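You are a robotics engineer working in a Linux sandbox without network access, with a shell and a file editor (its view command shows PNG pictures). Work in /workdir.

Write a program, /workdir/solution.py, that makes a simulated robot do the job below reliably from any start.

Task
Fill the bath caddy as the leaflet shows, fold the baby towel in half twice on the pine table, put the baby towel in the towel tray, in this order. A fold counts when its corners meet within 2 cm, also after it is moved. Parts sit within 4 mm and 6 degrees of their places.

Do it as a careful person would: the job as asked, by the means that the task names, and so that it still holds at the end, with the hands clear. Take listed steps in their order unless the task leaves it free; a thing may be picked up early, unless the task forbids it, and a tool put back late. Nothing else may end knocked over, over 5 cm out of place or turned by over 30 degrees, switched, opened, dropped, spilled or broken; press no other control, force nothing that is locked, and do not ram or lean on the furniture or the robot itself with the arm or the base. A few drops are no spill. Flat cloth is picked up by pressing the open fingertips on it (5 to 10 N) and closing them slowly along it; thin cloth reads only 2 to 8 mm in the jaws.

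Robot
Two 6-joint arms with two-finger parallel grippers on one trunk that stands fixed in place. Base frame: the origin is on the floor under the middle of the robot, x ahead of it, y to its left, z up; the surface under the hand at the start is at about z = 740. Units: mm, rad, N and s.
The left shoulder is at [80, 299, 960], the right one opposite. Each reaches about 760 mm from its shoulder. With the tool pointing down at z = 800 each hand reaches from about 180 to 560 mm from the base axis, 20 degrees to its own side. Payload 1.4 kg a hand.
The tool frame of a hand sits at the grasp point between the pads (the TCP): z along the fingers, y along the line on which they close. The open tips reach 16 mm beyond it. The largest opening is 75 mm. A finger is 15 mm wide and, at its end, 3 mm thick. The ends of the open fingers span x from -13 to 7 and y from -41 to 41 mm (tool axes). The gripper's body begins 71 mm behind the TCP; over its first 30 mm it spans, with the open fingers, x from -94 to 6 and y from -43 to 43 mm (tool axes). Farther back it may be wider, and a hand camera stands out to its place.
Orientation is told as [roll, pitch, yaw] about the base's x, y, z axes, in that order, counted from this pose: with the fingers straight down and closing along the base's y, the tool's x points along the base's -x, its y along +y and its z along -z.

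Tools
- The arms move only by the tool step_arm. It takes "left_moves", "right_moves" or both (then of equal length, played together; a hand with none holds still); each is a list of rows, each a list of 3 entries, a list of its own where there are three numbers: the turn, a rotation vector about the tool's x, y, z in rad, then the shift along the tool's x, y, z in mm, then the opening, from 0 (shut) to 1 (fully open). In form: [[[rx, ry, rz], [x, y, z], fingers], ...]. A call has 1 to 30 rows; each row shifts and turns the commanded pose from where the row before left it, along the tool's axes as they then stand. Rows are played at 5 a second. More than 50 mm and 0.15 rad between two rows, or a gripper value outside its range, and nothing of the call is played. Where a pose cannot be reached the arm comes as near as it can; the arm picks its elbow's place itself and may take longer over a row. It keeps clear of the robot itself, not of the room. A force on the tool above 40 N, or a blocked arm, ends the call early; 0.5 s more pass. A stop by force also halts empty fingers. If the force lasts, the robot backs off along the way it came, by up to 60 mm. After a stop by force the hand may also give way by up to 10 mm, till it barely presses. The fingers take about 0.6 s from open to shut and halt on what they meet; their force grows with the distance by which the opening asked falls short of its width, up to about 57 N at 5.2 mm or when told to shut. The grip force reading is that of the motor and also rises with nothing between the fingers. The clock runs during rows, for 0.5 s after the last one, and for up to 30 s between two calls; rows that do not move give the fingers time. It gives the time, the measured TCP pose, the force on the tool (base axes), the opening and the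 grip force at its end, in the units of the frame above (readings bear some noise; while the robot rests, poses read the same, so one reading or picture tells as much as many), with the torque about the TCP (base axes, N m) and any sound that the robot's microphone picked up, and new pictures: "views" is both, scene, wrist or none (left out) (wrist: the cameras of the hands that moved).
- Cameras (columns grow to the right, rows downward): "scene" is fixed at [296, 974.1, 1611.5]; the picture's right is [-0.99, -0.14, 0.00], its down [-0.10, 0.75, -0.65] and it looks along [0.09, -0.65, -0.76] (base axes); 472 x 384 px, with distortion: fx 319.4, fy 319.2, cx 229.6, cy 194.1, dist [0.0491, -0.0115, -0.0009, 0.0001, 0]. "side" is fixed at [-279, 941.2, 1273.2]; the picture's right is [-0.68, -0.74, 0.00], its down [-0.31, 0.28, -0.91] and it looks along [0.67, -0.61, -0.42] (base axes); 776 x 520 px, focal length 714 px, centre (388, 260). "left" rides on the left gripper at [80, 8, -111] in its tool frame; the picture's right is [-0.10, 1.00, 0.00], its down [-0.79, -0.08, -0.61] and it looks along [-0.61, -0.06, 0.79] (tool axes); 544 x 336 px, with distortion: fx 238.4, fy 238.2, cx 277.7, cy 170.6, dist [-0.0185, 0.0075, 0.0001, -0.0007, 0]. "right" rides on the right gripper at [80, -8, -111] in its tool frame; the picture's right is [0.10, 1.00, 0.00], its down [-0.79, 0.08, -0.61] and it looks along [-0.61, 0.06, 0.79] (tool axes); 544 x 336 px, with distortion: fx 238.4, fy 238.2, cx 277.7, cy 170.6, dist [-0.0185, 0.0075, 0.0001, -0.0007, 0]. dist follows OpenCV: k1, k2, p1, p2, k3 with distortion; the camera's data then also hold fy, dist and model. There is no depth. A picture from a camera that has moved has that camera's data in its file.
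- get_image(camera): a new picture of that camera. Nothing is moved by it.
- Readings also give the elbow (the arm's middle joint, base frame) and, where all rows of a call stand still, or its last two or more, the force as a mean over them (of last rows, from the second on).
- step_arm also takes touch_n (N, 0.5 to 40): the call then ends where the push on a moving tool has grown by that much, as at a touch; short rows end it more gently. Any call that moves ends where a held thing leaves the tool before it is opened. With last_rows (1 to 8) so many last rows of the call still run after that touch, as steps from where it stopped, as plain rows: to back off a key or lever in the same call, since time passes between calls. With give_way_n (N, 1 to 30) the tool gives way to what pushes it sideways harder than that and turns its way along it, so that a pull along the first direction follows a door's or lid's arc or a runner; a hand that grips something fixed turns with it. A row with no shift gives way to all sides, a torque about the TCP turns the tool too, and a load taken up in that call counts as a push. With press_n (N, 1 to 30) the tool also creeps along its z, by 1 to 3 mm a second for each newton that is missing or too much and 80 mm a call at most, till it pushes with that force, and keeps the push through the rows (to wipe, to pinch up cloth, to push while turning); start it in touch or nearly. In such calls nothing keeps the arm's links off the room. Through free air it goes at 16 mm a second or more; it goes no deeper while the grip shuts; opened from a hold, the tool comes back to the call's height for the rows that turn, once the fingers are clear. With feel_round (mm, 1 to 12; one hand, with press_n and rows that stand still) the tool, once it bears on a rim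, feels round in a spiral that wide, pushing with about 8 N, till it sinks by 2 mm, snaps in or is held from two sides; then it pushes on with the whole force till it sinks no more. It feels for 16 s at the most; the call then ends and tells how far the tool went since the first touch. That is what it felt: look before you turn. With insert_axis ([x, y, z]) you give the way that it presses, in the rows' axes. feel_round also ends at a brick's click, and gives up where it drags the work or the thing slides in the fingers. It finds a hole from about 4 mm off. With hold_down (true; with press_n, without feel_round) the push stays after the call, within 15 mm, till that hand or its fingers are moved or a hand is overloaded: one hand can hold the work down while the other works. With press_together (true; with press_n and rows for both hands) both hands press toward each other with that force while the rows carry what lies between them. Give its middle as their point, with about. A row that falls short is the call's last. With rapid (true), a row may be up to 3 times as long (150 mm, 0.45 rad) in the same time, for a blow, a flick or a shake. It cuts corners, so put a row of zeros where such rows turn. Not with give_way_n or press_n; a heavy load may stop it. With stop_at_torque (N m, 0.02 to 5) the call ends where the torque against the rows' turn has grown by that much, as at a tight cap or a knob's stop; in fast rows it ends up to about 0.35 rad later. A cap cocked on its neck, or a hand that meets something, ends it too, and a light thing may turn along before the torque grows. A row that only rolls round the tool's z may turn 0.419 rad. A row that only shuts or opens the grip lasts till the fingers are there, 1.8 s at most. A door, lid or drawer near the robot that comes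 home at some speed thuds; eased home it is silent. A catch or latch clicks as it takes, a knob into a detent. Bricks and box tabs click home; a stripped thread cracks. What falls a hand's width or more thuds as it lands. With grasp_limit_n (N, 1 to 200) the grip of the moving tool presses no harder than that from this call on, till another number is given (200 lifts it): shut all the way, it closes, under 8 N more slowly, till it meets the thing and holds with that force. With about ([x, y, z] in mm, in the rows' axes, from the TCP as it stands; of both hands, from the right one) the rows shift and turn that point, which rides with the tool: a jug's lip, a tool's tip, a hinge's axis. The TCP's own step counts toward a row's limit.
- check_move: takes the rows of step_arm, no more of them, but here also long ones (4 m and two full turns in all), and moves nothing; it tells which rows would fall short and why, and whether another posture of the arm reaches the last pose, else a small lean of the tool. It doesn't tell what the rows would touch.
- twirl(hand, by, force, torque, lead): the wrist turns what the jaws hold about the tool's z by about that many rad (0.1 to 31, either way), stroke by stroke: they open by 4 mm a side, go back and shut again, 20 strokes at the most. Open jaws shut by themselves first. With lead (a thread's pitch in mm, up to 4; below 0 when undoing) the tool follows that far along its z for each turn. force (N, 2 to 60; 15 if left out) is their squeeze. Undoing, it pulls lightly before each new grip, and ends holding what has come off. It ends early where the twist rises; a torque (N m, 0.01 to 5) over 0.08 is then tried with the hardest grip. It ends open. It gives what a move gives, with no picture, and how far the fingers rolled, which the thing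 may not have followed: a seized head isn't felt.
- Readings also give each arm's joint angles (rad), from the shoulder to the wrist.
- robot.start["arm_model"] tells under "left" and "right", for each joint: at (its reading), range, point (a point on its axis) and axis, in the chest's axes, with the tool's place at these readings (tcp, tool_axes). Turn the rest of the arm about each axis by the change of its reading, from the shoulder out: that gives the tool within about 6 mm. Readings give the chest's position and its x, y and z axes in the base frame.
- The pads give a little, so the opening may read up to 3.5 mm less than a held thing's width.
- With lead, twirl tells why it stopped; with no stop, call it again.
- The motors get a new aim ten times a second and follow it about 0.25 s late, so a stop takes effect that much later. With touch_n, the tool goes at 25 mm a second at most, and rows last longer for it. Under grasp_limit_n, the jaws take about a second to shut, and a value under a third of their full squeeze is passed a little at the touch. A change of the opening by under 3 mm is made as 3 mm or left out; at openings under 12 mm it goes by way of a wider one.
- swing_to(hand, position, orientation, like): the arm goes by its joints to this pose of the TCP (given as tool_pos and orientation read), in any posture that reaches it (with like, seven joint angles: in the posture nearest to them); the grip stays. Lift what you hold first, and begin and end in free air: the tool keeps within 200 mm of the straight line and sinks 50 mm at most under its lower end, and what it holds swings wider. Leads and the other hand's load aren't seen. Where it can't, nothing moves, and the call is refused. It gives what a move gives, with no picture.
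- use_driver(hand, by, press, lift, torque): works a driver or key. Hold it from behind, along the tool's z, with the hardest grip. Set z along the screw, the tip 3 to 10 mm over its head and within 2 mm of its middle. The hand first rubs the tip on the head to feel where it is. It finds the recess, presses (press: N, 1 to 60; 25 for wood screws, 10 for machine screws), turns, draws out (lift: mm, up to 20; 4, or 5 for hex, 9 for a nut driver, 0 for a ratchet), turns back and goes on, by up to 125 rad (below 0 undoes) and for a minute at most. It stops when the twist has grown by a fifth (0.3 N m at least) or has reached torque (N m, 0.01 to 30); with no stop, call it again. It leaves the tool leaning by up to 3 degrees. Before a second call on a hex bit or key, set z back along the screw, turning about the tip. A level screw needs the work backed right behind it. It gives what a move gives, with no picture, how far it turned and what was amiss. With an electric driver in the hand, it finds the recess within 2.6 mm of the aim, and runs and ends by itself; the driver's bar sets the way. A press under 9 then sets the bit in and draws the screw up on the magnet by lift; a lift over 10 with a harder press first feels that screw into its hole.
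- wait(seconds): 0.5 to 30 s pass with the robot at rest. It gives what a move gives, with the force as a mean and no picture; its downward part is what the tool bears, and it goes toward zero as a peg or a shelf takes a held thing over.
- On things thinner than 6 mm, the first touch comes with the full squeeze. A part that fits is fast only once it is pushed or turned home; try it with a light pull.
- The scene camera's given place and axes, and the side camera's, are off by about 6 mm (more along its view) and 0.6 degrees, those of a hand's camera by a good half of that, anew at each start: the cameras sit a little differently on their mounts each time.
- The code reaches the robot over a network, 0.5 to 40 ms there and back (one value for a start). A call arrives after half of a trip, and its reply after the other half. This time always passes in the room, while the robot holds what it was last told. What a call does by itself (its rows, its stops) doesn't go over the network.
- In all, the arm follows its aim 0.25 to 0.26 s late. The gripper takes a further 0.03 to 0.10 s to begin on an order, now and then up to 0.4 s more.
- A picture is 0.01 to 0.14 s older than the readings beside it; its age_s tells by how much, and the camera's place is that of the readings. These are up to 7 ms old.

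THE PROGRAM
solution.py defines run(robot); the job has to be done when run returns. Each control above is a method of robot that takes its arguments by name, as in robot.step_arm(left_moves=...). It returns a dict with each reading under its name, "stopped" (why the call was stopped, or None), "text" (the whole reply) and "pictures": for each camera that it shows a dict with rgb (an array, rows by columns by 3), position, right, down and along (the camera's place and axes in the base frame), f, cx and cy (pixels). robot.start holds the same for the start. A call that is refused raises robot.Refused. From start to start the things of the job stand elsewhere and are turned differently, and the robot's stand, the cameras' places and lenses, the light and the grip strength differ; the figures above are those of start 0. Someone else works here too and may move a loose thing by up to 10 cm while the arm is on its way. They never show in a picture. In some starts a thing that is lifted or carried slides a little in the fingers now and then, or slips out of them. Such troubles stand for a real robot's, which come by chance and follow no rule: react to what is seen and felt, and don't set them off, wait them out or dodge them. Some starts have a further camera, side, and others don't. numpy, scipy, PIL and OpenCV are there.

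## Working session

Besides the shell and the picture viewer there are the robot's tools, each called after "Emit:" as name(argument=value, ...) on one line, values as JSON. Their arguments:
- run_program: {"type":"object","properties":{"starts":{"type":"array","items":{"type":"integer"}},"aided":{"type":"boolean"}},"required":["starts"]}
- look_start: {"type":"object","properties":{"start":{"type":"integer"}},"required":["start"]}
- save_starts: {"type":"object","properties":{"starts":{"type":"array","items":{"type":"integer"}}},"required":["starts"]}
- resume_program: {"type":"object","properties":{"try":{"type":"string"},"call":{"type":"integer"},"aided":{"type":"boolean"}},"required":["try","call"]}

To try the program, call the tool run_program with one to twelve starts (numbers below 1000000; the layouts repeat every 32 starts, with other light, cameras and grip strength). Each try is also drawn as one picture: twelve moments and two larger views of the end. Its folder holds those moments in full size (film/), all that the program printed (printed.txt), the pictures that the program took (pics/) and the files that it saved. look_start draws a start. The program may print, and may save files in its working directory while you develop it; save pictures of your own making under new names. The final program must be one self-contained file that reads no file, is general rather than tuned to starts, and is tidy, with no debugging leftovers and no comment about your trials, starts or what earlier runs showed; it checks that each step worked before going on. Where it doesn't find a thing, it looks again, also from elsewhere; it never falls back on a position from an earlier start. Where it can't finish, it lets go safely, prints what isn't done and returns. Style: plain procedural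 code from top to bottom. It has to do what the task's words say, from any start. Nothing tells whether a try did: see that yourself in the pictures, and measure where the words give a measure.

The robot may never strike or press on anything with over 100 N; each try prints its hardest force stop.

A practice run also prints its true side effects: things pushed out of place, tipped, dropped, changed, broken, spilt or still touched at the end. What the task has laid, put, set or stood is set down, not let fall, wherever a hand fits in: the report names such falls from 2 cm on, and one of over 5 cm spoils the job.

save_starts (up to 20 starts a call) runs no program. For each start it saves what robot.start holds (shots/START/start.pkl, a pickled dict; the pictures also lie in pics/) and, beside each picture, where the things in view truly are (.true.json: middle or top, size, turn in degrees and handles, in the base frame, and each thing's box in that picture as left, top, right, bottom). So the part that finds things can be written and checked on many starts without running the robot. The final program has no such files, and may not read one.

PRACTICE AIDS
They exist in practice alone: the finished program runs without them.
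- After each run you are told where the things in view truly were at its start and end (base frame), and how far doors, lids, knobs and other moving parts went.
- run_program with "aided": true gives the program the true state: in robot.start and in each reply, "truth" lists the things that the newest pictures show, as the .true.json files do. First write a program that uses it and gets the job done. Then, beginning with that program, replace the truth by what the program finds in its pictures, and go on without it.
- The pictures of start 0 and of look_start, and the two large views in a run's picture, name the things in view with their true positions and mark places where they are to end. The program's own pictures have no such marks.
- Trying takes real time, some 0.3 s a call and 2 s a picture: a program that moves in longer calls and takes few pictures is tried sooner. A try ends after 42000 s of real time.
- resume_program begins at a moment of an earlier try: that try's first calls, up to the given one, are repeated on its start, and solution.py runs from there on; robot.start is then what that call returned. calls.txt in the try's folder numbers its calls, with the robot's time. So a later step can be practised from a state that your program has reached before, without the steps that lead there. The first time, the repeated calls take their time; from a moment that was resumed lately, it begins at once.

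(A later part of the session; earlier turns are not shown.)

```bash
cd /workdir && cat dev/build.sh dev/common.py dev/spyt.py dev/spy.py dev/tail_t.py dev/tail_x.py
```

```text
#!/bin/bash
# build.sh [tail files...] : concatenates src parts and dev tails into solution.py
cd /workdir; cat src/p*.py "$@" > solution.py; python3 -c "import ast;ast.parse(open('/workdir/solution.py').read())"; cat src/p*.py > dev/lib.py

import pickle,time,sys,json
sys.path.insert(0,'/workdir/tmp')
np.set_printoptions(precision=1,suppress=True,linewidth=220)
_f=open('log.txt','w')
def P(*a): print(*a,file=_f,flush=True)
def TR(robot,cam='scene'):
    r=robot.get_image(camera=cam);return {t['name']:t for t in r['truth']}
def save_state(robot,L,Rt,extra=None):
    pickle.dump(([{k:v for k,v in vars(a).items() if k!='robot'} for a in(L,Rt)],extra),open('state.pkl','wb'))
def load_state(robot,path):
    d,extra=pickle.load(open(path,'rb'));[x.setdefault('tilt',np.eye(3)) for x in d];return Record(robot=robot,**d[0]),Record(robot=robot,**d[1]),extra
def setup(robot):
    L,Rt=new_arm(robot,'left'),new_arm(robot,'right')
    swing(Rt,motors_for(Rt,[300,-330,1000],tool_axes(0,.1)))
    cad=find_caddy(L);cad=calibrate(L,cad,[100,100,300],8)
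    swing(L,motors_for(L,[200,600,1000],tool_axes(1.1,0)))
    c2=calibrate(Rt,cad,[.5,.5,2],7)
    swing(Rt,motors_for(Rt,[300,-330,1000],tool_axes(0,.1)))
    return L,Rt,cad
def corners(robot,cam='side'):
    t=TR(robot,cam)['baby towel'];return np.array(t['own_corners'],float)
def jac(arm):
    p,R,points,axes=chain(arm,arm.q);return np.vstack([np.cross(axes,p-points).T,axes.T])
class Cap(BaseException): pass
class Counted:
    cap=1e9
    def __init__(s,r,n=0): s.r=r;s.n=n;s.start=r.start;s.Refused=r.Refused;s.arms=None;s.extra=None
    def __getattr__(s,k):
        f=getattr(s.r,k)
        def g(**kw):
            if s.n>s.cap: raise Cap()
            s.n+=1;s.last=f(**kw);return s.last
        return g
def mark(robot):
    pickle.dump(([{k:v for k,v in vars(a).items() if k!='robot'} for a in robot.arms],Record(**{k:v for k,v in vars(robot.extra).items() if k!='arms'})),open('state%d.pkl'%robot.n,'wb'));return robot.n
def resume(robot,run,n):
    import os
    robot=Counted(robot,n);f='/workdir/runs/%s/state%d.pkl'%(run,n)
    L,Rt,robot.extra=load_state(robot,f if os.path.exists(f) else '/workdir/runs/%s/state.pkl'%run);robot.arms=[L,Rt];return robot,L,Rt

# ---- dev logging for the towel
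import functools,traceback
G=Record(robot=None,truth=[],last=None)
def spy(name,after=None,before=None):
    f=globals()[name]
    @functools.wraps(f)
    def g(*a,**k):
        if before: before(*a,**k)
        r=f(*a,**k)
        if after: after(r,*a,**k)
        return r
    globals()[name]=g
def pack(v):
    d={k:x for k,x in vars(v).items() if k in('rgb','hidden','p','R','focal','centre','dist','tool','angles')};d['rgb']=cv2.imencode('.png',v.rgb)[1];d['hidden']=cv2.imencode('.png',v.hidden.astype(np.uint8))[1];return d
def _look(r,arm):
    G.truth=G.robot.last.get('truth',[]);r.n=G.robot.n
    if G.keep: pickle.dump((pack(r),G.truth),open('v%d.pkl'%r.n,'wb'))
G.keep=False
spy('look',_look)
def tw(T): return next((t for t in T if t['name']=='baby towel'),None)
def snap(tag,cam=None):
    T=G.robot.get_image(camera=cam or ('side' if 'side' in G.robot.start['pictures'] or G.side else 'scene'))['truth'];t=tw(T) or tw(G.robot.get_image(camera='scene')['truth'])
    G.T={x['name']:x for x in T}
    if t is None: P('SNAP',tag,'unseen');return
    c=np.array(t['own_corners'],float);G.c=c;G.t=t
    P('SNAP',tag,mark(G.robot),c.ravel().astype(int),t['top_z'],t.get('lies_open'));return c
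G.side=False
def _edge(r,views,edge,half,*a):
    t=tw(G.truth)
    if r is None or t is None: P(' EDGE',G.robot.n,None if r is None else (r[0][0],r[1]));return
    (p,R),h=r;c=placed(np.array(t['own_corners'],float),invert((p,R)))
    P(' EDGE',G.robot.n,p[:2],'yaw %.1f half %.1f'%(np.degrees(wrap(yaw_of(R),np.pi/2)),h),'moved',placed(p,invert(edge))[:2],'true',[(k,int(round(x[0])),int(round(x[1]))) for k,x in enumerate(c) if abs(x[0])<50])
spy('see_edge',_edge)
spy('see_towel',lambda r,*a:P(' BOX',G.robot.n,r.frame[0][:2],'%.1f'%np.degrees(yaw_of(r.frame[1])),r.size,r.folds))
def _tray(r,*a):
    t=next((t for t in G.truth if t['name']=='towel tray'),None)
    if t and 'top' not in t: P(t);t['top']=t['centre']
    if t: G.tray0=np.array(t['top'],float)
    P('TRAY',G.robot.n,r[0][:2],t and (r[0][:2]-t['top'][:2],round(np.degrees(wrap(yaw_of(r[1])-np.radians(t['yaw']+90),np.pi)),1)))
spy('see_tray',_tray)
def _press(r,arms,poses,d): G.press=[(a.hand[0],-miss(a,*p,PINCH),p[1][:2,2]*100) for a,p in zip(arms,poses)]
spy('press_on',_press)
def _take(r,arms,*a): P(' GRIP',G.robot.n,[a.width for a in arms],G.press);snap('grip')
spy('take_edge',_take)
spy('release',None,lambda arms,o:P(' pre',mark(G.robot)))
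def _glide(r,arms,paths,**k): G.last=[(a.hand[0],a.width,-miss(a,*path[-1],PINCH),path[-1][1][:2,2]*100) for a,path in zip(arms,paths)]
spy('glide',_glide)
def _carry(r,*a,**k): P(' CARRY',G.robot.n,G.last);snap('carry')
G.quiet=False
spy('carry',lambda r,*a,**k:None if G.quiet else _carry(r))
spy('free_lane',lambda r,*a:P(' lane',r))
spy('regain_command',None,lambda arm,reply:P('REGAIN',G.robot.n,arm.hand,reply['stopped'],(arm.command-arm.q)*1e3))
def rel(tag):
    c=snap(tag);e=c[0]-c[3] if tag=='flat' else None
    P('REL',tag,((c[:3]-c[3])[:,:2]).ravel().astype(int) if tag!='fold1' else np.r_[(c[0]-c[3])[:2],(c[1]-c[2])[:2]].astype(int),'z',(c[:,2]-740).astype(int),'max %.0f'%(max(np.linalg.norm((a-b)[:2]) for a in c for b in c) if tag!='fold1' else max(np.linalg.norm((c[0]-c[3])[:2]),np.linalg.norm((c[1]-c[2])[:2]))))
def true_world(robot,cad):
    T=robot.get_image(camera='scene')['truth'];things=leaflet_parts();N={'soap':'baby soap','duck':'little duck','thermometer':'bath thermometer','hairbrush':'baby hairbrush'}
    divs=[t for t in T if t['name']=='caddy divider'];D={t['name']:t for t in T}
    for th in things:
        t=(divs.pop() if divs else None) if 'divider' in th.name else D.get(N.get(th.name,th.name))
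        if t:
            R=rot_z(np.radians(t['yaw']));th.pose=(np.array([*t['centre'][:2],t['foot_top_z'][0]],float)-(R[:,0]*3 if 'brush' in th.name else 0),R)
    return Record(caddy=cad,things=things,leaflet=None,stands={t.name:(t.pose,[t.stand]) for t in things if t.stand and t.pose},doubted=False)
def auto(robot,table):
    p=np.r_[robot.start['left_tool_pos'],robot.start['right_tool_pos']];best=None
    for run,n in table:
        r,L,Rt=resume(robot,run,n);d=np.linalg.norm(np.r_[forward(as_drawn(L),L.q)[0],forward(as_drawn(Rt),Rt.q)[0]]-p)
        if best is None or d<best[0]: best=(d,r,L,Rt,run,n)
    P('resumed',round(best[0],1),best[4:]);G.robot=best[1];G.side=True
    try: G.robot.get_image(camera='side')
    except Exception: G.side=False
    G.robot.extra.arms=list(best[2:4]);G.keep=True
    return best[1:4]
def in_tray(tag):
    T=G.robot.get_image(camera='scene')['truth'];trs=[x for x in T if x['name']=='towel tray'] or [G.T.get('towel tray')];tr=trs[0];t=G.t
    if tr is None: return P('notray')
    at=np.array(tr.get('top') or tr['centre'],float);yaw=tr['yaw']+90
    F=(at,rot_z(wrap(np.radians(yaw),np.pi)));b=placed(np.array(t['corners'],float),invert(F));c=placed(G.c,invert(F))
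    P('TRAYFIT',tag,'box',b[:,:2].min(0).astype(int),b[:,:2].max(0).astype(int),'centre',placed(np.array(t['centre']),invert(F)).astype(int),'rel',(c[:3]-c[3])[:,:2].astype(int).ravel(),'tray moved',(at-G.tray0)[:2],'' if 'top' in tr else trs)

# ---- dev logging by wrapping
import functools,traceback
NAMES={'first divider':'caddy divider','second divider':'caddy divider','soap':'baby soap','duck':'little duck','thermometer':'bath thermometer','hairbrush':'baby hairbrush'}
G=Record(robot=None,truth=[],world=None,pic=0)
def true_of(thing,near=None):
    c=[t for t in G.truth if t['name']==NAMES.get(thing.name,thing.name)]
    if not c: return None
    return min(c,key=lambda t:np.linalg.norm(np.array(t['centre'])-near)) if near is not None else c[0]
def centre_of(thing):
    pts=np.vstack([p for p,_ in thing.parts]);c=pts.max(0)/2+(0.5 if 'jar' in thing.name else -.5 if 'brush' in thing.name else .2 if 'divider' in thing.name else 0)
    return c*[0,0,1]+([3,0,0] if 'brush' in thing.name else 0)
def err(thing,pose):
    if pose is None: return 'None'
    c=placed(centre_of(thing),pose);t=true_of(thing,c)
    if t is None: return 'notruth'
    e=c-t['centre'];s='e%.0f,%.0f,%.0f'%tuple(e)
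    if thing.alike<3: s+=' y%.0f'%np.degrees(wrap(yaw_of(pose[1])-np.radians(t['yaw']),2*np.pi/thing.alike))
    return s+' t%.0f/%s'%(np.degrees(np.arccos(min(pose[1][2,2],1))),t.get('tilt'))
def in_caddy_true(thing):
    c=[t for t in G.truth if t['name']=='bath caddy']
    if not c: return 'nocaddy'
    c=c[0];cp=(np.array([*c['centre'][:2],740.]),rot_z(np.radians(c['yaw'])));pl=place_of(cp,thing);w=placed(centre_of(thing),pl);t=true_of(thing,w)
    if t is None: return 'unseen'
    return 'TRUE off %s yaw %.0f tilt %s'%((t['centre']-w)@cp[1],np.degrees(wrap(np.radians(t['yaw']-c['yaw']),2*np.pi/thing.alike)) if thing.alike<3 else 0,t.get('tilt'))
def spy(name,after=None,before=None):
    f=globals()[name]
    @functools.wraps(f)
    def g(*a,**k):
        if before: before(*a,**k)
        r=f(*a,**k)
        if after: after(r,*a,**k)
        return r
    globals()[name]=g
LASTFIT=[]
def _look(r,arm):
    G.truth=G.robot.last.get('truth',[]);G.view=r;r.n=G.robot.n
    if KEEP: pickle.dump((pack(r),G.truth),open('v%d.pkl'%r.n,'wb'))
KEEP=True
def pack(v):
    d={k:x for k,x in vars(v).items() if k in('rgb','hidden','p','R','focal','centre','dist','tool','angles')};d['rgb']=cv2.imencode('.png',v.rgb)[1];d['hidden']=cv2.imencode('.png',v.hidden.astype(np.uint8))[1];return d
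spy('look',_look)
spy('fit_outline',lambda r,*a,**k:LASTFIT.append('s%.2f n%d'%r[1:]))
spy('fit_caddy',lambda r,*a,**k:LASTFIT.append('cs%.2f n%d'%r[1:3]))
V=1
def _refit(r,views,world,thing,*a):
    if thing is G.thing or r<.3: P('  refit',G.robot.n,thing.name,'%.2f'%r,LASTFIT[-1],err(thing,thing.pose))
G.thing=None
spy('refit',_refit)
spy('see_in_hand',lambda r,view,world,thing,grasp,held:P('  SLID' if r[1] else '  hand',G.robot.n,LASTFIT[-2:],err(thing,compose(view.tool,r[0])),'d',r[0][0]-held[0],rot_vector(r[0][1]@held[1].T)*1e3,'w',G.robot.arms[0].width),lambda *a:LASTFIT.clear())
spy('likeliest_error',lambda r,ray,misses,rim:P('  AIM',r,len(misses)) if misses else None)
def _sb(arm,p,R,about,depth): G.m0=miss(arm,p,R,about)
spy('sink',lambda r,arm,p,R,about,depth:P('  SINK',G.robot.n,'h %.1f'%(depth-1+r[2]),'miss',G.m0,'at',r[:2],'end',-miss(arm,p,R,about)[:2]),_sb)
spy('see_caddy',lambda r,view,world,caddy,*a:P('  caddy',LASTFIT[-1],(r[0]-caddy[0],rot_vector(r[1]@caddy[1].T)*1e3)))
spy('move',lambda r,arm,p,R,back=None,**k:P('  move',G.robot.n,r) if back is not None and np.linalg.norm(r)>2 else None)
def _nm(r,arm,world,thing):
    m,pl=r;G.thing=m;P('PLAN',G.robot.n,m.name,'final' if pl.final else pl.goal[0],'c%.0f'%pl.cost,pl.grasp.key[:2],'l%.1f'%LEANS[pl.grasp.key[2]],m.pose[0])
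spy('next_move',_nm)
spy('pick_up',lambda r,arm,world,thing,grasp:P(' picked',G.robot.n,r is not None,'w',arm.width,LASTFIT[-1:],None if r is None else (placed(thing.pose[0],invert(tool_pose(arm)))-r[0])))
spy('let_go',None,lambda arm,world,thing,grasp:P(' letgo',G.robot.n,'z %.1f'%(thing.pose[0][2]-744),G.robot.last.get(arm.hand+'_force')))
spy('sits_right',lambda r,views,world,thing:P(' SITS' if len(views)==1 else ' FINAL',G.robot.n,thing.name,r,LASTFIT[-1],None if thing.pose is None else (placed(centre_of(thing),compose(invert(world.caddy),thing.pose))-thing.place-centre_of(thing),round(np.degrees(wrap(yaw_of(thing.pose[1])-yaw_of(world.caddy[1])))),'t%.0f'%np.degrees(np.arccos(min(thing.pose[1][2,2],1)))),in_caddy_true(thing)))
def _survey(r,arm,world):
    G.truth=G.robot.get_image(camera='scene').get('truth',[])
    P('survey',G.robot.n,[(t.name[:5],err(t,t.pose)) for t in world.things if not t.placed],world.leaflet[0])
spy('survey',_survey)
spy('fill_in',None,lambda arm,world,thing:P('==',thing.name,'mark',mark(G.robot)))
def started(robot):
    import os,glob
    G.robot=robot
def auto_resume(robot):
    """find the state file of the resumed moment from RESUME table"""
    import glob,os
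    p=np.array(robot.start['left_tool_pos']);best=None
    for run,n in RESUME:
        r,L,Rt=resume(robot,run,n);d=np.linalg.norm(forward(as_drawn(L),L.q)[0]-p)
        if best is None or d<best[0]: best=(d,r,L,Rt,run,n)
    P('resumed',best[0],best[4:]);G.robot=best[1]
    for a in best[2:4]: a.robot=best[1]
    return best[1:4]
_follow=follow
def follow(*tracks,**k):
    r=_follow(*tracks,**k);arm,ps=tracks[0]
    if arm.hand=='left' and G.thing is not None:
        e=forward(arm,ps[-1]+arm.offsets)[0]-tool_pose(arm)[0]
        if k.get('settle'): print(json.dumps([G.robot.n,list(ps[-1]),list(ps[-5]),list(arm.q),list(arm.command),list(gear_angles(arm)),list(e)]),file=_g,flush=True)
    return r
_g=open('land.txt','w')

spy('recover',None,lambda arm,world:P('RECOVER',G.robot.n,G.thing.name,str(sys.exc_info()[1])[:90],tool_pose(arm)[0],[(t['centre'],t.get('tilt'),t.get('yaw')) for t in G.robot.get_image(camera='scene').get('truth',[]) if t['name']==NAMES.get(G.thing.name,G.thing.name)]))

spy('regain_command',None,lambda arm,reply:P('REGAIN',G.robot.n,arm.hand,reply['stopped'],(arm.command-arm.q)*1e3))
def towel_stage(world):
    for k in range(7):
        towel=see_towel(world)
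        if towel.folds is None: P('MESS');break
        P('STAGE',towel.folds,mark(G.robot))
        try:
            [fold_away,fold_aside,put_in_tray][towel.folds](world,towel)
            rel(['fold1','fold2','tray'][towel.folds])
            if towel.folds==2: in_tray('end');see_towel(world);see_tray(world.arms[1],world);break
        except Trouble as e:
            P('TROUBLE',G.robot.n,e);snap('trouble');release([a for a in world.arms if a.grip==0] or world.arms,40);snap('after')
def run(robot):
    robot=Counted(robot);G.robot=robot;L,Rt,cad=setup(robot);robot.arms=[L,Rt];robot.cap=400
    world=robot.extra=true_world(robot,cad);world.arms=[L,Rt];G.keep=True
    try:
        snap('flat');see_tray(Rt,world);towel_stage(world)
    except Exception: P(traceback.format_exc()[-400:])
    except Cap: P('Error: CAP')
def run(robot):
    robot=Counted(robot);G.robot=robot;L,Rt,cad=setup(robot);robot.arms=[L,Rt];robot.cap=1050
    world=robot.extra=Record(caddy=cad,things=leaflet_parts(),leaflet=None,stands={},doubted=True)
    try:
        for t in world.things:
            try: fill_in(L,world,t)
            except Exception: P(traceback.format_exc()[-400:])
        if all(t.placed for t in world.things):
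            try: fill_caddy(L,world)
            except Exception: P(traceback.format_exc()[-400:])
    except Cap: P('Error: CAP')
    robot.cap=1e9
    G.truth=robot.get_image(camera='scene').get('truth',[])
    for t in world.things: P('END',t.name,t.placed,in_caddy_true(t))
    swing(L,motors_for(L,[300,330,1000],tool_axes(0,.1)));P('mark',mark(robot))
```

```bash
cd /workdir && cat src/p0_head.py src/p1_arm.py src/p1b_solids.py
```

```text
"""Fill the bath caddy, fold the baby towel twice and lay it in the towel tray.

Both arms are first calibrated on the caddy with their hand cameras. After that every
thing is measured in a picture just before it is gripped, in the hand, and in its place.
Units are mm and rad, in the base frame.
"""
from itertools import product
from types import SimpleNamespace as Record

import cv2
import numpy as np
from scipy.optimize import least_squares
from scipy.spatial.transform import Rotation

TABLE = 740.0
UP = np.array([0.0, 0.0, 1.0])


class Trouble(Exception):
    """A step did not work out; the text says why."""


# ---------------------------------------------------------------- kinematics

DOWNWARD = np.diag([-1.0, 1.0, -1.0])
WRIST_TO_TCP = np.array([44.0, 0.0, 166.3])
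FOREARM = np.hypot(60.0, 245.0)
JOINT_LOW = np.array([-1.9, -1.535, 0.035, -1.535, -1.535, -2.059])
JOINT_HIGH = np.array([1.9, 2.059, 3.054, 1.535, 1.535, 2.059])


def rot_x(a):
    c, s = np.cos(a), np.sin(a)
    return np.array([[1, 0, 0], [0, c, -s], [0, s, c]])


def rot_y(a):
    c, s = np.cos(a), np.sin(a)
    return np.array([[c, 0, s], [0, 1, 0], [-s, 0, c]])


def rot_z(a):
    c, s = np.cos(a), np.sin(a)
    return np.array([[c, -s, 0], [s, c, 0], [0, 0, 1]])


def rot(vector):
    return cv2.Rodrigues(np.array(vector, float))[0]


def rot_vector(R):
    return Rotation.from_matrix(R).as_rotvec()


def unit(vector):
    return vector / np.linalg.norm(vector)


def wrap(a, period=2 * np.pi):
    return (a + period / 2) % period - period / 2


def yaw_of(R):
    return np.arctan2(R[1, 0], R[0, 0])


def compose(a, b):
    return a[0] + a[1] @ b[0], a[1] @ b[1]


def invert(pose):
    return -pose[1].T @ pose[0], pose[1].T


def placed(points, pose):
    return points @ pose[1].T + pose[0]


def tool_axes(yaw, lean=0.0):
    """Fingers closing level, across the direction yaw, with their tips leaning toward it."""
    return rot_z(yaw) @ rot_y(-lean) @ DOWNWARD


def shoulder(arm):
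    return np.array([60.0, 300.0 * arm.side, 960.0]) + arm.shift


def as_drawn(arm):
    """The arm without its calibration, as its readings have it."""
    return Record(side=arm.side, shift=np.zeros(3), tilt=np.eye(3))


def heading(arm, point):
    return np.arctan2(point[1] - 300.0 * arm.side, point[0] - 60.0)


def chain(arm, q):
    """The tool's pose, and a point on and the direction of each joint's axis."""
    base = arm.tilt @ rot_z(q[0])
    upper = base @ rot_y(q[1])
    fore = upper @ rot_y(q[2])
    hand = fore @ rot_y(q[3])
    R = hand @ rot_x(q[4]) @ rot_z(q[5])
    points = shoulder(arm) + np.cumsum(
        [np.zeros(3), base[:, 0] * 20, upper[:, 2] * 264, fore @ [-60, 0, 245], hand[:, 2] * 74, np.zeros(3)], 0)
    axes = np.array([base[:, 2], base[:, 1], base[:, 1], base[:, 1], hand[:, 0], R[:, 2]])
    return points[5] + R @ WRIST_TO_TCP, R, points, axes


def forward(arm, q):
    return chain(arm, q)[:2]


def inverse(arm, p, R):
    """Joint angles for a tool pose, or None beyond the arm's length."""
    w = (p - R @ WRIST_TO_TCP - shoulder(arm)) @ arm.tilt
    turn = np.arctan2(w[1], w[0])
    M = rot_z(-turn) @ arm.tilt.T @ R
    pitch = np.arctan2(M[0, 2], M[2, 2]) % (2 * np.pi)
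    N = rot_y(-pitch) @ M
    u, v = np.hypot(w[0], w[1]) - 20 - 74 * np.sin(pitch), w[2] - 74 * np.cos(pitch)
    c = (u * u + v * v - 264 ** 2 - FOREARM ** 2) / (2 * 264 * FOREARM)
    if abs(c) > 1:
        return None
    bend = np.arccos(c)
    q1 = np.arctan2(u, v) - np.arctan2(FOREARM * np.sin(bend), 264 + FOREARM * np.cos(bend))
    q2 = bend + np.arctan2(60, 245)
    return np.array([turn, q1, q2, pitch - q1 - q2, np.arctan2(-N[1, 2], N[2, 2]), np.arctan2(-N[0, 1], N[0, 0])])


def motors_for(arm, p, R):
    """Motor angles that bring the calibrated tool to a pose, or None."""
    q = inverse(arm, np.asarray(p, float), R)
    return None if q is None else q - arm.offsets


def slack(q):
    """How far a posture is from the ends of the joints and from the stretched elbow."""
    if q is None:
        return -1.0
    return min((q - JOINT_LOW).min(), (JOINT_HIGH - q).min(), (q[2] - 0.42) / 2)


def elbow_bend(arm, q):
    """The elbow's angle, less what a forward shift of the shoulder takes of it. Under about 1, the tool strays from its readings."""
    return 0.24 + np.arccos(min(np.cos(q[2] - 0.24) + max(arm.shift[0], 0) / 129, 1))


def reaches(arm, p, R, margin=0.04):
    return slack(motors_for(arm, p, R)) > margin


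# -------------------------------------------------------------------- motion
# A joint sticks until its command leads it by a certain angle. That lead is added
# to the commands, and trimmed from the readings wherever the arm stops in free air.

GEAR_PLAY = np.array([0.35, 0.06, 0.025, 0.06, 0.1, 0.12])
PLAY_ENDS = np.array([0.008, 0.04, 0.03, 0.03, 0.03, 0.03])
RUN_IN = np.array([[0.006, 0.008, 0.012, 0.012, 0.008, 0.01], [0.006, 0.026, 0.012, 0.012, 0.008, 0.01]])
ROW_UNITS = np.repeat([np.radians(0.01), 0.1], 3)


def read_pose(reply, hand):
    R = Rotation.from_euler("xyz", reply[hand + "_orientation"]).as_matrix() @ DOWNWARD
    return np.array(reply[hand + "_tool_pos"], float), R


def take_readings(arm, reply):
    q = inverse(as_drawn(arm), *read_pose(reply, arm.hand))
    arm.q = arm.q if q is None else q
    arm.width = reply[arm.hand + "_gripper_width"]


def new_arm(robot, hand):
    arm = Record(robot=robot, hand=hand, side=1 if hand == "left" else -1, grip=1.0, q=None,
                 offsets=np.zeros(6), shift=np.zeros(3), tilt=np.eye(3), trim=np.zeros((2, 6)), remainder=np.zeros(6))
    take_readings(arm, robot.start)
    arm.command = arm.q.copy()
    p, R = read_pose(robot.start, hand)
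    view = view_of(robot.start["pictures"][hand])
    arm.mount = arm.given_mount = (R.T @ (view.p - p), R.T @ view.R)
    return arm


def gear_angles(arm):
    """The motor angles less the play that the motors' pull takes up."""
    return arm.q - GEAR_PLAY * np.clip(arm.command - arm.q, -PLAY_ENDS, PLAY_ENDS)


def tool_pose(arm):
    return forward(arm, gear_angles(arm) + arm.offsets)


def leads(arm, q):
    """The leads at which the joints begin to turn backward (row 0) and forward (row 1)."""
    reach = np.linalg.norm((chain(arm, q)[2][4] - shoulder(arm))[:2])
    band = np.array([6.5, 6 + 0.048 * reach, 16.5, 18, 16, 13]) * 1e-3
    middle = np.array([0, -4, 0, -1, 0, 0]) * 1e-3
    return np.array([middle - band, middle + band]) + arm.trim


def row_between(arm, a, b, grip):
    """The row from one joint command to another; what its rounding loses is carried over."""
    (pa, Ra), (pb, Rb) = forward(arm, a), forward(arm, b)
    wanted = np.r_[rot_vector(Ra.T @ Rb), Ra.T @ (pb - pa)] + arm.remainder
    row = np.round(wanted / ROW_UNITS) * ROW_UNITS
    arm.remainder = wanted - row
    return [row[:3].tolist(), row[3:].tolist(), float(grip)]


def row_size(arm, a, b):
    """The way between two joint commands, as a share of the longest row."""
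    (pa, Ra), (pb, Rb) = forward(arm, a), forward(arm, b)
    return max(np.linalg.norm(pb - pa) / 45, np.linalg.norm(rot_vector(Ra.T @ Rb)) / 0.135)


def regain_command(arm, reply):
    """Where the arm stopped or fell short, the command is unknown: set it to the pose that the arm has."""
    arm.command, arm.remainder = arm.q.copy(), np.zeros(6)
    try:
        take_readings(arm, arm.robot.swing_to(hand=arm.hand, position=reply[arm.hand + "_tool_pos"], like=reply[arm.hand + "_joint angles"],
                                              orientation=reply[arm.hand + "_orientation"]))
    except arm.robot.Refused:
        pass


def play(tracks, **options):
    """Send joint commands. A track is (arm, commands, openings); all are equally long."""
    arms = [track[0] for track in tracks]
    rows, sent = [], [[arm.command for arm in arms]]
    for k in range(len(tracks[0][1])):
        starts, goals = sent[-1], [np.clip(track[1][k], JOINT_LOW + 0.002, JOINT_HIGH - 0.002) for track in tracks]
        parts = 1
        while any(row_size(arm, a + (b - a) * n / parts, a + (b - a) * (n + 1) / parts) > 1
                  for arm, a, b in zip(arms, starts, goals) for n in range(parts)):
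            parts += 1
        for n in range(parts):
            sent.append([a + (b - a) * (n + 1) / parts for a, b in zip(starts, goals)])
            rows.append([row_between(arm, a, b, track[2][k]) for arm, a, b, track in zip(arms, sent[-2], sent[-1], tracks)])
    for first in range(0, len(rows), 30):
        last = min(first + 30, len(rows))
        reply = arms[0].robot.step_arm(**{arm.hand + "_moves": [row[i] for row in rows[first:last]]
                                          for i, arm in enumerate(arms)}, **options)
        for i, arm in enumerate(arms):
            take_readings(arm, reply)
            arm.command, arm.grip = sent[last][i], rows[last - 1][i][2]
        if reply["stopped"]:
            for arm in arms:
                regain_command(arm, reply)
            raise Trouble(str(reply["stopped"]))
    return reply


def with_leads(arm, postures):
    """Commands that make the joints follow a list of postures, and each joint's last run in one direction."""
    lead, at, run, commands = arm.command - arm.q, arm.q.copy(), np.zeros(6), []
    for q in postures:
        step = np.where(np.abs(q - at) > 0.0012, q - at, 0)
        backward, onward = leads(arm, q)
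        lead = np.where(step > 0, onward, np.where(step < 0, backward, lead))
        run = np.where(run * step < 0, step, run + step)
        at = at + step
        commands.append(at + lead)
    return commands, run


def follow(*tracks, rest=1, learn=0.15, settle=0, **options):
    """Run (arm, postures) tracks together and come to rest; learn is 0 where the tool may touch something.
    Settling rows hardly move, and even out the scatter of the last step."""
    plans = [(arm, *with_leads(arm, postures)) for arm, postures in tracks]
    ends = [0.0005 * (k % 2) for k in range(1, settle + 1)] + [0] * rest
    reply = play([(arm, commands + [commands[-1] + end * np.sign(run) for end in ends], [arm.grip] * (len(commands) + len(ends)))
                  for arm, commands, run in plans], **options)
    for (arm, postures), (_, _, run) in zip(tracks, plans):
        for j in np.flatnonzero(np.abs(run) > 0.003):
            arm.trim[int(run[j] > 0), j] += learn * np.clip(postures[-1][j] - arm.q[j], -0.02, 0.02)
        arm.trim = arm.trim.clip(-0.03, 0.03)
        if learn and np.abs(postures[-1] - arm.q).max() > 0.05:
            regain_command(arm, reply)
            arm.trim[:] = 0
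    return reply


def line(arm, start, end, step, about=np.zeros(3), count=None):
    """Postures on the straight way between two tool poses; about is the tool's point that goes straight."""
    (pa, Ra), (pb, Rb) = start, end
    a, b = pa + Ra @ about, np.asarray(pb, float) + Rb @ about
    turn = rot_vector(Ra.T @ Rb)
    count = count or int(max(np.linalg.norm(b - a) / step, np.linalg.norm(turn) / (step * 0.004))) + 1
    postures = []
    for k in range(1, count + 1):
        R = Ra @ rot(turn * k / count)
        postures.append(motors_for(arm, a + (b - a) * k / count - R @ about, R))
    if min(slack(q) for q in postures) < -0.03:
        raise Trouble("a pose is out of reach")
    return postures


def run_in(arm, p, R, back, rows=4):
    """Postures that come to a pose from p + back so that every joint ends turning one known way."""
    goal, start = motors_for(arm, p, R), motors_for(arm, p + back, R)
    if goal is None or start is None:
        raise Trouble("a pose is out of reach")
    way = np.where(goal - start < -0.002, -1, 1)
    span = way * np.maximum(np.abs(goal - start), np.where(way > 0, RUN_IN[1], RUN_IN[0]))
    return [goal - span * k / rows for k in (rows, *range(rows, -1, -1))]


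def move(arm, p, R, back=None, within=2.0, tries=4, step=30.0, about=np.zeros(3)):
    """Go straight to a pose. With back, arrive from that offset, again and again till the tool's
    point about is within so many mm. Gives the error left."""
    p = np.asarray(p, float)
    if back is None:
        follow((arm, line(arm, tool_pose(arm), (p, R), step, about)))
    for attempt in range(0 if back is None else tries):
        way = line(arm, tool_pose(arm), (p + back, R), step, about)[:-1]
        follow((arm, way + run_in(arm, p, R, back)), learn=0.6 / (1 + 0.4 * attempt), settle=4)
        error = miss(arm, p, R, about)
        if np.linalg.norm(error - 0.6 * back * (error @ back) / (back @ back)) < within:
            break
        if attempt and np.linalg.norm(error) > 9:
            raise Trouble("the hand did not get to its goal")
    return miss(arm, p, R, about)


def miss(arm, p, R, about=np.zeros(3)):
    """The way from where the tool's point about is to where a pose puts it."""
    at, axes = tool_pose(arm)
    return p - at + (R - axes) @ about


def sink(arm, p, R, about, depth):
    """From a pose that was reached from above, go on down step by step till the tool bears on something.
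    Gives the way from that pose to where the tool's point about met it, or to the end."""
    before = motors_for(arm, p, R)
    lead, ways = arm.command - before, [-miss(arm, p, R, about)]
    drops = np.unique(np.minimum(np.cumsum([0, 3, 3, 3, 3] + [4] * 20), depth))
    for k in range(1, len(drops)):
        q = line(arm, (p, R), (p - drops[k] * UP, R), 0, count=1)[0]
        play([(arm, [q + lead + end * np.sign(q - before) for end in (0, 0.0005, 0, 0)], [arm.grip] * 4)])
        ways.append(-miss(arm, p, R, about))
        if k > 2 and ways[k - 2][2] - ways[k][2] < 0.45 * (drops[k] - drops[k - 2]):
            return np.r_[ways[k - 1][:2], ways[k][2]]
        before = q
    return ways[-1]


def joint_line(start, goal, step=0.09):
    count = int(np.abs(goal - start).max() / step) + 1
    return [start + (goal - start) * (k + 1) / count for k in range(count)]


def swing(arm, goal):
    """Go by the joints to a posture."""
    follow((arm, joint_line(arm.q, goal)), rest=3, learn=0.15)


def set_fingers(arm, opening, rows=1, **options):
    """Go to an opening in mm, evenly over so many rows."""
    grips = np.linspace(min(arm.grip, max(arm.width, opening) / 75), opening / 75, rows + 1)[1:].clip(0, 1)
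    return play([(arm, [arm.command] * (rows + 1), [*grips, grips[-1]])], **options)


# -------------------------------------------------------------------- solids
# A solid is a rounded box: the x and y of its middle, its half length and width,
# its corner radius, its foot and its top.

def gather(bodies):
    """The solids of (pose, solids) pairs as arrays."""
    rows = [(p + R @ [x, y, (foot + top) / 2], R, (length, width, (top - foot) / 2), radius)
            for (p, R), solids in bodies for x, y, length, width, radius, foot, top in solids]
    return Record(**dict(zip(("middles", "axes", "halves", "radii"), map(np.array, zip(*rows)))))


def clearance(spheres, solids):
    """The least gap between any sphere and any solid."""
    over = np.abs((spheres[None, :, :3] - solids.middles[:, None]) @ solids.axes) - solids.halves[:, None]
    x, y, z = over[..., 0] + solids.radii[:, None], over[..., 1] + solids.radii[:, None], over[..., 2]
    side = np.hypot(x.clip(0), y.clip(0)) + np.minimum(np.maximum(x, y), 0) - solids.radii[:, None]
    return (np.hypot(side.clip(0), z.clip(0)) + np.minimum(np.maximum(side, z), 0) - spheres[:, 3]).min()


def screened(eye, points, solids):
    """Which points a solid hides from an eye."""
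    if solids is None:
        return np.zeros(len(points), bool)
    start, way = (eye - solids.middles)[:, None] @ solids.axes, (points - eye) @ solids.axes + 1e-9
    a, b = (-solids.halves[:, None] - start) / way, (solids.halves[:, None] - start) / way
    enter, leave = np.minimum(a, b).max(2), np.maximum(a, b).min(2)
    return ((enter < leave) & (enter < 1) & (enter > 0)).any(0)
```

```bash
cd /workdir && cat src/p6_caddy.py
```

```text
# --------------------------------------------------------- filling the caddy

OVER_ALL = TABLE + 145
SURVEY = [((260, 330, 990), 0, -0.1), ((270, 620, 990), 0.5, 0.1), ((430, 600, 1000), 0.4, 0.4), ((430, 330, 1000), 0, 0.15)]
FURTHER = [((400, 120, 990), -0.2, 0.2), ((230, 170, 1000), -0.3, -0.05), ((330, 480, 990), 1.3, 0.1), ((370, 740, 990), 0.9, 0.65),
           ((540, 450, 990), 0.2, 0.45), ((450, 380, 960), -1.0, 0.1)]


def carried_spheres(arm, thing=None, held=None):
    spheres = hand_spheres(max(arm.grip * 75, arm.width))
    if thing:
        points = placed(thing.points[::len(thing.points) // 70 + 1], held)
        spheres = np.vstack([spheres, np.c_[points, np.ones(len(points))]])
    return spheres


def travel(arm, world, pose, thing=None, held=None):
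    """Go over to above a tool pose. Gives the postures that lead down to it."""
    goal = motors_for(arm, *pose)
    if slack(goal) < 0:
        raise Trouble("a pose is out of reach")
    up, over, down = route(arm, obstacles(world, [thing]), carried_spheres(arm, thing, held), goal, TABLE + 60 if thing else OVER_ALL)
    follow((arm, up + over), rest=2, learn=0.15)
    return down


def levelled(pose):
    return pose[0], rot_z(yaw_of(pose[1]))


def note_pose(world, thing, pose):
    thing.pose = pose
    if thing.stand and is_upright(pose) and not in_caddy(world, pose[0]):
        world.stands[thing.name] = (levelled(pose), [thing.stand])


def refit(views, world, thing):
    """Fit a resting thing anew, from where it was and from where its colours are. Gives the share of its
    outline that the pictures bear out; inf if too little of it is in sight."""
    p, R = thing.pose
    if is_upright(thing.pose):
        p, R = levelled((np.r_[p[:2], TABLE + (FLOOR if in_caddy(world, p) else thing.foot)], R))
    screens = obstacles(world, [thing])
    fit = fit_resting(views, thing, (p, R), 10, screens, 2)
    spots = np.r_[fit.pose[0][:2], p[2]] + grid(np.zeros(3), 27, 27, 3) @ rot_z(yaw_of(fit.pose[1])).T
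    scores = probe_scores(views, colour_probes(thing), spots, fit.pose[1])
    if scores.max() > scores[len(scores) // 2] + 0.04:
        other = fit_resting(views, thing, (spots[scores.argmax()], R), 10, screens, 2)
        fit = other if other.share > fit.share + 0.05 and other.support > fit.support + 3 else fit
    if fit.count >= 25 and fit.share > 0.45 and np.linalg.norm(fit.pose[0] - p) < 42:
        note_pose(world, thing, fit.pose)
    return fit.share if fit.count >= 45 or fit.share > 0.45 else np.inf


def see_caddy(view, world, caddy, spread, screens):
    """The caddy's pose as this picture shows it, from a guess; the world's caddy follows it."""
    for doubt in (spread, 8):
        fit, share, count, _ = fit_caddy(view, caddy, [doubt, doubt, doubt / 2 + 1, 8, 8, 4 * doubt], (2 * doubt + 3, 6, 4, 2, 2), screens)
        if share > 0.55 and count > 30:
            move_caddy(world, fit)
            return fit
    if share < 0.35 and in_sight(view, project(view, placed(CADDY_EDGES[0], caddy))).sum() > 170:
        raise Trouble("the caddy is not where it was")
    return caddy


def move_caddy(world, pose):
    level = np.r_[pose[0][:2], TABLE], rot_z(yaw_of(pose[1]))
    for thing in world.things:
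        if thing.placed:
            thing.pose = compose(level, compose(invert(world.caddy), thing.pose))
    world.caddy = level


def contents(world, held=(), moved=(np.zeros(3), np.eye(3))):
    """The solids of the things, with those in the caddy moved by a pose."""
    found = [*held] + [(compose(moved, thing.pose) if thing.placed else thing.pose, thing.solids) for thing in world.things if thing.pose is not None]
    return gather(found) if found else None


def locate_caddy(views, world):
    """Find the caddy anew if it has been moved."""
    def best_fit(poses):
        screens = [contents(world, [], compose(pose, invert(world.caddy))) for pose in poses]
        return max((fit_caddy(view, pose, [8, 8, 4, 8, 8, 50], (16, 10, 6, 4, 2, 2), screen) for view in views for pose, screen in zip(poses, screens)),
                   key=lambda fit: fit[1] * fit[2])

    fit = best_fit([world.caddy])
    if fit[1] < 0.55 or fit[2] < 70:
        top = [[x, y, 40] for x in range(-128, 129, 16) for y in (13, 67)] + [[x, y, 40] for x in (103, 129) for y in range(-66, 10, 12)]
        wood = [[x, y, 0] for x in range(-128, 129, 16) for y in (-85, 85)] + [[x, y, 0] for x in (-147, 147) for y in range(-64, 65, 16)]
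        probes, spots = [(np.array(top, float), "white"), (np.array(wood, float), "pine")], grid(world.caddy[0], 132, 132, 6)
        scores = [(probe_scores(views, probes, spots, turn), turn) for turn in (world.caddy[1] @ rot_z(yaw) for yaw in np.radians(np.arange(-45, 46, 3)))]
        fit = best_fit([(spots[score.argmax()], turn) for score, turn in sorted(scores, key=lambda item: -item[0].max())[:5]])
    if fit[1] > 0.55 and fit[2] > 70:
        move_caddy(world, fit[0])


def locate(views, world, tipped):
    """Find in the pictures whichever things are not where they were known to be."""
    locate_caddy(views, world)
    for thing in world.things:
        if thing.pose is not None and not thing.placed and refit(views, world, thing) < 0.3:
            thing.pose = None
    for thing in sorted((thing for thing in world.things if thing.pose is None), key=lambda thing: (thing.foot, -thing.solids[0][6])):
        beside = [p + 55 * rot_z(turn)[:, 0] for (p, _), _ in world.stands.values() for turn in np.arange(8) * np.pi / 4]
        fits = [search_thing(views, thing, np.eye(3), bodies(world), beside if thing.stand else [])]
        fits += [search_thing(views, thing, tip, bodies(world), []) for tip in thing.fallen if tipped]
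        if any(fits):
            note_pose(world, thing, max(filter(None, fits), key=lambda fit: fit.support).pose)


def survey(arm, world):
    """Look over the table, and from further places while a thing is missing."""
    views, world.doubted = [], False
    for places in (SURVEY, FURTHER):
        for point, yaw, lean in places:
            follow((arm, travel(arm, world, (np.array(point, float), tool_axes(yaw, lean)))), rest=2, learn=0.15)
            views.append(look(arm))
        if world.leaflet is None:
            world.leaflet = find_leaflet(views)[0]
        locate(views, world, places is FURTHER)
        if all(thing.pose is not None for thing in world.things):
            return


def as_planned(arm, world, thing, planned):
    """Look, and tell whether the thing and its neighbours are where the plan took them to be."""
    view = look(arm)
    for other in world.things:
        near = other.pose is not None and not other.placed and other.alarms < 2 and np.linalg.norm(other.pose[0] - planned[0]) < 220
        if (near or other is thing) and refit([view], world, other) < (0.25 if other is thing else 0.1):
            other.pose, other.alarms, world.doubted = None, other.alarms + 1, True
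            return False
    return np.linalg.norm(thing.pose[0] - planned[0]) < 28


def back_out(arm, distance=APPROACH):
    p, R = tool_pose(arm)
    follow((arm, line(arm, (p, R), (p - distance * R[:, 2], R), 18)), learn=0.15)


def holds(arm, grasp):
    return max(grasp.width - 7, 0.4) < arm.width < grasp.width + 5


def pick_up(arm, world, thing, grasp):
    """Grip a thing. Gives its pose in the tool's frame, or None if things were not as planned."""
    planned, opening = thing.pose, min(grasp.width + 2 * grip_gap(world, thing), 75)
    arm.grip = opening / 75
    p, R = compose(planned, grasp.tool)
    down = travel(arm, world, (p - APPROACH * R[:, 2], R))
    if len(down) > 1 and not as_planned(arm, world, thing, planned):
        return None
    follow((arm, down), rest=2)
    for back in (30, 0):
        if not as_planned(arm, world, thing, planned):
            back_out(arm, APPROACH - 30 if back == 0 else 1)
            return None
        p, R = compose(thing.pose, grasp.tool)
        move(arm, p - back * R[:, 2], R, -14 * R[:, 2], within=3.0 if back else 1.8, step=15)
    set_fingers(arm, 0, grasp_limit_n=thing.squeeze)
    if not holds(arm, grasp):
        set_fingers(arm, opening)
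        back_out(arm)
        return None
    return see_gripped(look(arm), world, thing, grasp)


def hand_freedom(view, pose, grasp, shifts, turns):
    """How a held thing's pose may be wrong: across the jaws, between them and away from the camera,
    and turned about the gripped point sideways, about the closing line and about the upright."""
    point, closing = placed(grasp.point, pose), view.tool[1][:, 1]
    return np.hstack([freedom(pose, shifts, [], (point, axes_about(closing, pose[0] - view.p))),
                      freedom(pose, [], turns, (point, axes_about(closing, UP)))])


def see_gripped(view, world, thing, grasp):
    """The pose in the tool's frame of a thing that the jaws have just shut on."""
    closing = view.tool[1][:, 1]
    pose = thing.pose[0] - closing * ((placed(grasp.point, thing.pose) - view.tool[0]) @ closing), thing.pose[1]
    ways = hand_freedom(view, pose, grasp, [1.5, 0.8, 0.5], thing.sway)
    fit, share, _ = fit_outline([view], thing.parts, pose, ways, obstacles(world, [thing]), (8, 5, 3, 2, 2), sheen=0.5)
    return compose(invert(view.tool), fit if share > 0.4 else pose)


def axes_about(y, z):
    """Axes with this y, and their z as near as can be to the given one."""
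    x = unit(np.cross(y, z))
    return np.column_stack([x, y, np.cross(x, y)])


def see_in_hand(view, world, thing, grasp, gripped):
    """The held thing's pose in the tool's frame, from a picture, and whether it has slid since it was gripped.
    Its distance from the camera shows least well, and is changed only by a slide."""
    pose, closing, screens = compose(view.tool, gripped), view.tool[1][:, 1], obstacles(world, [thing])
    ways = hand_freedom(view, pose, grasp, [1.0, 0.8, 1.0], np.multiply(thing.sway, (1, 1.5, 0.4)))
    firm = slid = fit_outline([view], thing.parts, pose, ways, screens, (5, 3, 2, 2), sheen=0.5)
    if firm[1] < 0.75:
        ways = freedom(pose, [1.0, 0.8, 6], np.maximum(thing.sway, (0, 70, 0)), (placed(grasp.point, pose), axes_about(closing, UP)))
        slid = fit_outline([view], thing.parts, pose, ways, screens, (20, 14, 8, 5, 3, 2, 2), sheen=0.5)
    if slid[1] > max(firm[1] + 0.12, 0.45):
        return compose(invert(view.tool), slid[0]), True
    return compose(invert(view.tool), firm[0]) if firm[1] > 0.35 else gripped, False


def likeliest_error(ray, misses, rim):
    """The error of a held thing's measured foot that is most worth allowing for, when the foot met the rim
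    at these measured offsets from its place. It is largest along the camera's ray."""
    draws = np.random.default_rng(0).standard_t(4, (1200, 4))
    errors = 0.8 * draws[:, :3] + 2.5 * draws[:, 3:] * ray
    weights = np.ones(len(errors))
    for offset in misses:
        weights *= 1 - 0.85 * ramp(-np.linalg.norm((offset + errors)[:, :2], axis=1), -1.6, 1.8)
    if misses:
        weights *= 0.02 + np.exp(-((np.clip(np.median(misses, 0)[2] - rim + 0.7, -6, 6) + errors[:, 2]) / 3) ** 2)
    near = np.exp(-((errors[:, None, :2] - errors[:, :2]) ** 2).sum(2) / 3) * weights
    best = near.sum(1).argmax()
    return np.r_[errors[best, :2], np.average(errors[:, 2], weights=near[best])] if misses else np.zeros(3)


def let_go(arm, world, thing, grasp):
    """Open as far as the neighbours allow, and back out."""
    solids = obstacles(world, [thing])
    gap = next((gap for gap in (8, 6, 4, 3) if clearance(arm_spheres(arm, arm.q, hand_spheres(grasp.width + 2 * gap)), solids) > 2), RELEASE_GAP)
    set_fingers(arm, min(grasp.width + 2 * gap, 75), rows=2)
    back_out(arm)


def put_down(arm, world, thing, plan, hold):
    """Carry the held thing to the plan's goal and set it down there. Where it meets a rim it is lifted,
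    and tried where the touches so far leave the most hope."""
    inside, caddy, error, misses = compose(invert(world.caddy), plan.goal), world.caddy, np.zeros(3), []
    tight = thing.socket and (plan.final or thing.stand is not None)
    rim = thing.rim if plan.final else thing.stand[6] if tight else 0
    hover = max(rim, 34) + 5 if tight else 50 + FLOOR - inside[0][2] if plan.final else 10

    def tool_at(height):
        p, R = compose(caddy, inside) if plan.final else plan.goal
        return compose((p + height * UP - error, R), invert(hold.seen))

    def measure(spread):
        nonlocal caddy
        view = look(arm)
        if not holds(arm, plan.grasp):
            raise Trouble("it slipped out of the fingers")
        hold.seen, slid = see_in_hand(view, world, thing, plan.grasp, hold.gripped)
        if slid:
            hold.gripped = hold.seen
            misses.clear()
        if plan.final:
            caddy = see_caddy(view, world, caddy, spread, contents(world, [(compose(view.tool, hold.seen), thing.solids)]))
        return unit(compose(view.tool, hold.seen)[0] - view.p)

    measure(3)
    down = travel(arm, world, tool_at(56), thing, hold.seen)
    if len(down) > 1:
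        measure(5)
    follow((arm, down), rest=2)
    for attempt in range(14 if tight else 6):
        error = likeliest_error(measure(4 if attempt == 0 else 2), misses, rim)
        for again in range(3):
            move(arm, *tool_at(hover), 12 * UP, within=1.0 if tight else 1.6, step=15, about=hold.seen[0])
            if tight and attempt == again == 0:
                measure(2)
            if np.linalg.norm(miss(arm, *tool_at(hover), hold.seen[0])[:2]) < (1.1 if tight else 2):
                break
        offset = hover * UP + sink(arm, *tool_at(hover), hold.seen[0], hover + (1 if thing.socket else 3))
        if tight and 8 <= offset[2] < rim - 5:
            offset += sink(arm, *tool_pose(arm), hold.seen[0], offset[2] - 2)
        if offset[2] < 8 and (tight or not plan.final or np.linalg.norm(offset[:2]) < 2.3):
            thing.pose = compose(tool_pose(arm), hold.seen)
            return let_go(arm, world, thing, plan.grasp)
        if offset[2] >= 8:
            misses.append(offset - error)
        follow((arm, line(arm, tool_pose(arm), tool_at(hover + 6), 9, hold.seen[0])), learn=0)
    raise Trouble("it did not go into its place")


def look_at_caddy(arm, world, postures):
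    """Pictures from some postures (None: from here), with their poses set right by what they show of the caddy."""
    views, fits = [], []
    for q in postures:
        if q is not None:
            follow((arm, travel(arm, world, forward(arm, q + arm.offsets))), rest=2)
        views.append(look(arm))
        fits.append(see_caddy(views[-1], world, world.caddy, 4, contents(world)))
    for view, fit in zip(views, fits):
        view.p, view.R = compose(compose(world.caddy, invert(fit)), (view.p, view.R))
    return views


def sits_right(views, world, thing):
    """Measure a thing at its place in the caddy, and tell whether it sits right; None if too little of it is in sight."""
    place = place_of(world.caddy, thing)
    start = place[0], rot_z(yaw_of(thing.pose[1]))
    middle = (thing.points.max(0) + thing.points.min(0)) / 2 * UP
    tilt = 60 if thing.socket and len(views) > 1 else 25
    ways = freedom(start, [3, 3, 1.2] if thing.socket else [5, 5, 1.2], [tilt, tilt, 100], (place[0] + 20 * UP, np.eye(3)))
    pose, share, count = fit_outline(views, thing.parts, start, ways, obstacles(world, [thing]))
    if count < 25:
        return None
    thing.pose = pose if share > 0.33 else None
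    off = np.linalg.norm((placed(middle, pose) - place[0])[:2])
    turn = abs(wrap(yaw_of(pose[1]) - yaw_of(place[1]), 2 * np.pi / thing.alike)) if thing.alike < YAWS else 0
    wobbles = thing.name == "thermometer" and len(views) > 1 and pose[1][2, 2] < np.cos(0.07)
    return share > 0.33 and (off < 2.9 or thing.socket) and turn < 0.08 and not wobbles


def overlooks(arm, world, thing):
    """Postures, one from each side, in which the hand's camera has the steepest and freest view of a thing's place."""
    place, solids, best = place_of(world.caddy, thing), obstacles(world, [thing]), {}
    points = placed(thing.points[::len(thing.points) // 40 + 1], place)
    for yaw, lean, aside in product(np.arange(-1.8, 1.9, 0.4), np.arange(0, 1, 0.1), (-0.6, -0.3, 0, 0.3, 0.6)):
        R = rot_z(heading(arm, place[0])) @ rot_y(-lean) @ tool_axes(yaw)
        ray = R @ unit(np.array([-0.25, aside, 0.95]))
        eye = points.mean(0) - 290 * ray
        p = eye - R @ arm.mount[0]
        q = motors_for(arm, p, R)
        if slack(q) > 0.05 and elbow_bend(arm, q) > 0.8 and p[2] > OVER_ALL + 20:
            best[yaw > 0] = min(best.get(yaw > 0, (9, q)), (ray[2] + screened(eye, points, solids).mean(), q), key=lambda item: item[0])
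    return [q for _, q in best.values()]


def is_in_place(arm, world, thing):
    """Check a thing that has just been put in; where the first look leaves a doubt, also from above."""
    put = thing.pose
    verdict = sits_right(look_at_caddy(arm, world, [None]), world, thing)
    if not verdict and not thing.socket:
        thing.pose = put
        verdict = sits_right(look_at_caddy(arm, world, overlooks(arm, world, thing)), world, thing)
    return verdict in (True, None)


def lift(arm, height):
    p, R = tool_pose(arm)
    follow((arm, line(arm, (p, R), (p + height * UP, R), 12)))


def turn_in_place(arm, world, thing, plan, held):
    """Give the held thing the plan's direction, a little lifted, and set it down where it stood."""
    rise, start = 18 if thing.socket else 5, tool_pose(arm)
    p, R = compose((placed(held[0], start), plan.goal[1]), invert(held))
    stops = [start, (start[0] + rise * UP, start[1]), (p + rise * UP, R), (p, R)]
    follow((arm, [q for a, b in zip(stops, stops[1:]) for q in line(arm, a, b, 15, held[0])]), learn=0)
    thing.pose = compose(tool_pose(arm), held)
    let_go(arm, world, thing, plan.grasp)


def transfer(arm, world, thing, plan):
    """Carry out one plan; a thing that can't be set down there is put back. Tells whether it could be gripped."""
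    near = np.linalg.norm((plan.goal[0] - thing.pose[0])[:2]) < (5 if thing.socket else 15) and is_upright(thing.pose)
    held = pick_up(arm, world, thing, plan.grasp)
    if held is None:
        return False
    if near and (not plan.final or thing.name == "hairbrush"):
        turn_in_place(arm, world, thing, plan, held)
        return True
    hold, back = Record(gripped=held, seen=held), Record(grasp=plan.grasp, goal=levelled(compose(tool_pose(arm), held)), final=False)
    was_upright, thing.pose, thing.placed = is_upright(thing.pose), None, False
    try:
        lift(arm, 45)
        put_down(arm, world, thing, plan, hold)
    except Trouble:
        if holds(arm, plan.grasp) and arm.grip == 0 and was_upright:
            put_down(arm, world, thing, back, hold)
        raise
    return True


def recover(arm, world):
    """Lower whatever is still held till it rests, let go and get clear."""
    p, R = tool_pose(arm)
    try:
        if arm.grip == 0 and arm.width > 0.4:
            sink(arm, p, R, np.zeros(3), min(p[2] - TABLE - 15, 90))
    except Trouble as trouble:
        print("While letting go: %s" % trouble)
    try:
        set_fingers(arm, min(arm.width + 6, 75), rows=2)
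        back_out(arm, 40)
    except Trouble as trouble:
        print("While getting clear: %s" % trouble)
    world.doubted = True


def fill_in(arm, world, thing):
    """Bring one thing to its place in the caddy."""
    for attempt in range(8):
        if thing.pose is None or world.doubted:
            survey(arm, world)
        if thing.pose is None:
            raise Trouble("the " + thing.name + " was not found")
        moved, plan = next_move(arm, world, thing)
        try:
            if transfer(arm, world, moved, plan) and plan.final:
                thing.placed = is_in_place(arm, world, thing)
        except Trouble as trouble:
            print("While moving the %s: %s" % (moved.name, trouble))
            moved.spurned.append(plan.grasp.key)
            recover(arm, world)
        if thing.placed:
            return
    raise Trouble("the " + thing.name + " is not in its place")


def fill_caddy(arm, world):
    """Put all things into the caddy, look it over, and set right what doesn't sit right."""
    for attempt in range(4):
        for thing in world.things:
            if not thing.placed:
                fill_in(arm, world, thing)
        views = look_at_caddy(arm, world, calibration_postures(arm, world.caddy, 4))
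        for thing in world.things:
            thing.placed = sits_right(views, world, thing) in (True, None)
        if all(thing.placed for thing in world.things):
            return
    raise Trouble("not all things sit right in the caddy")
```

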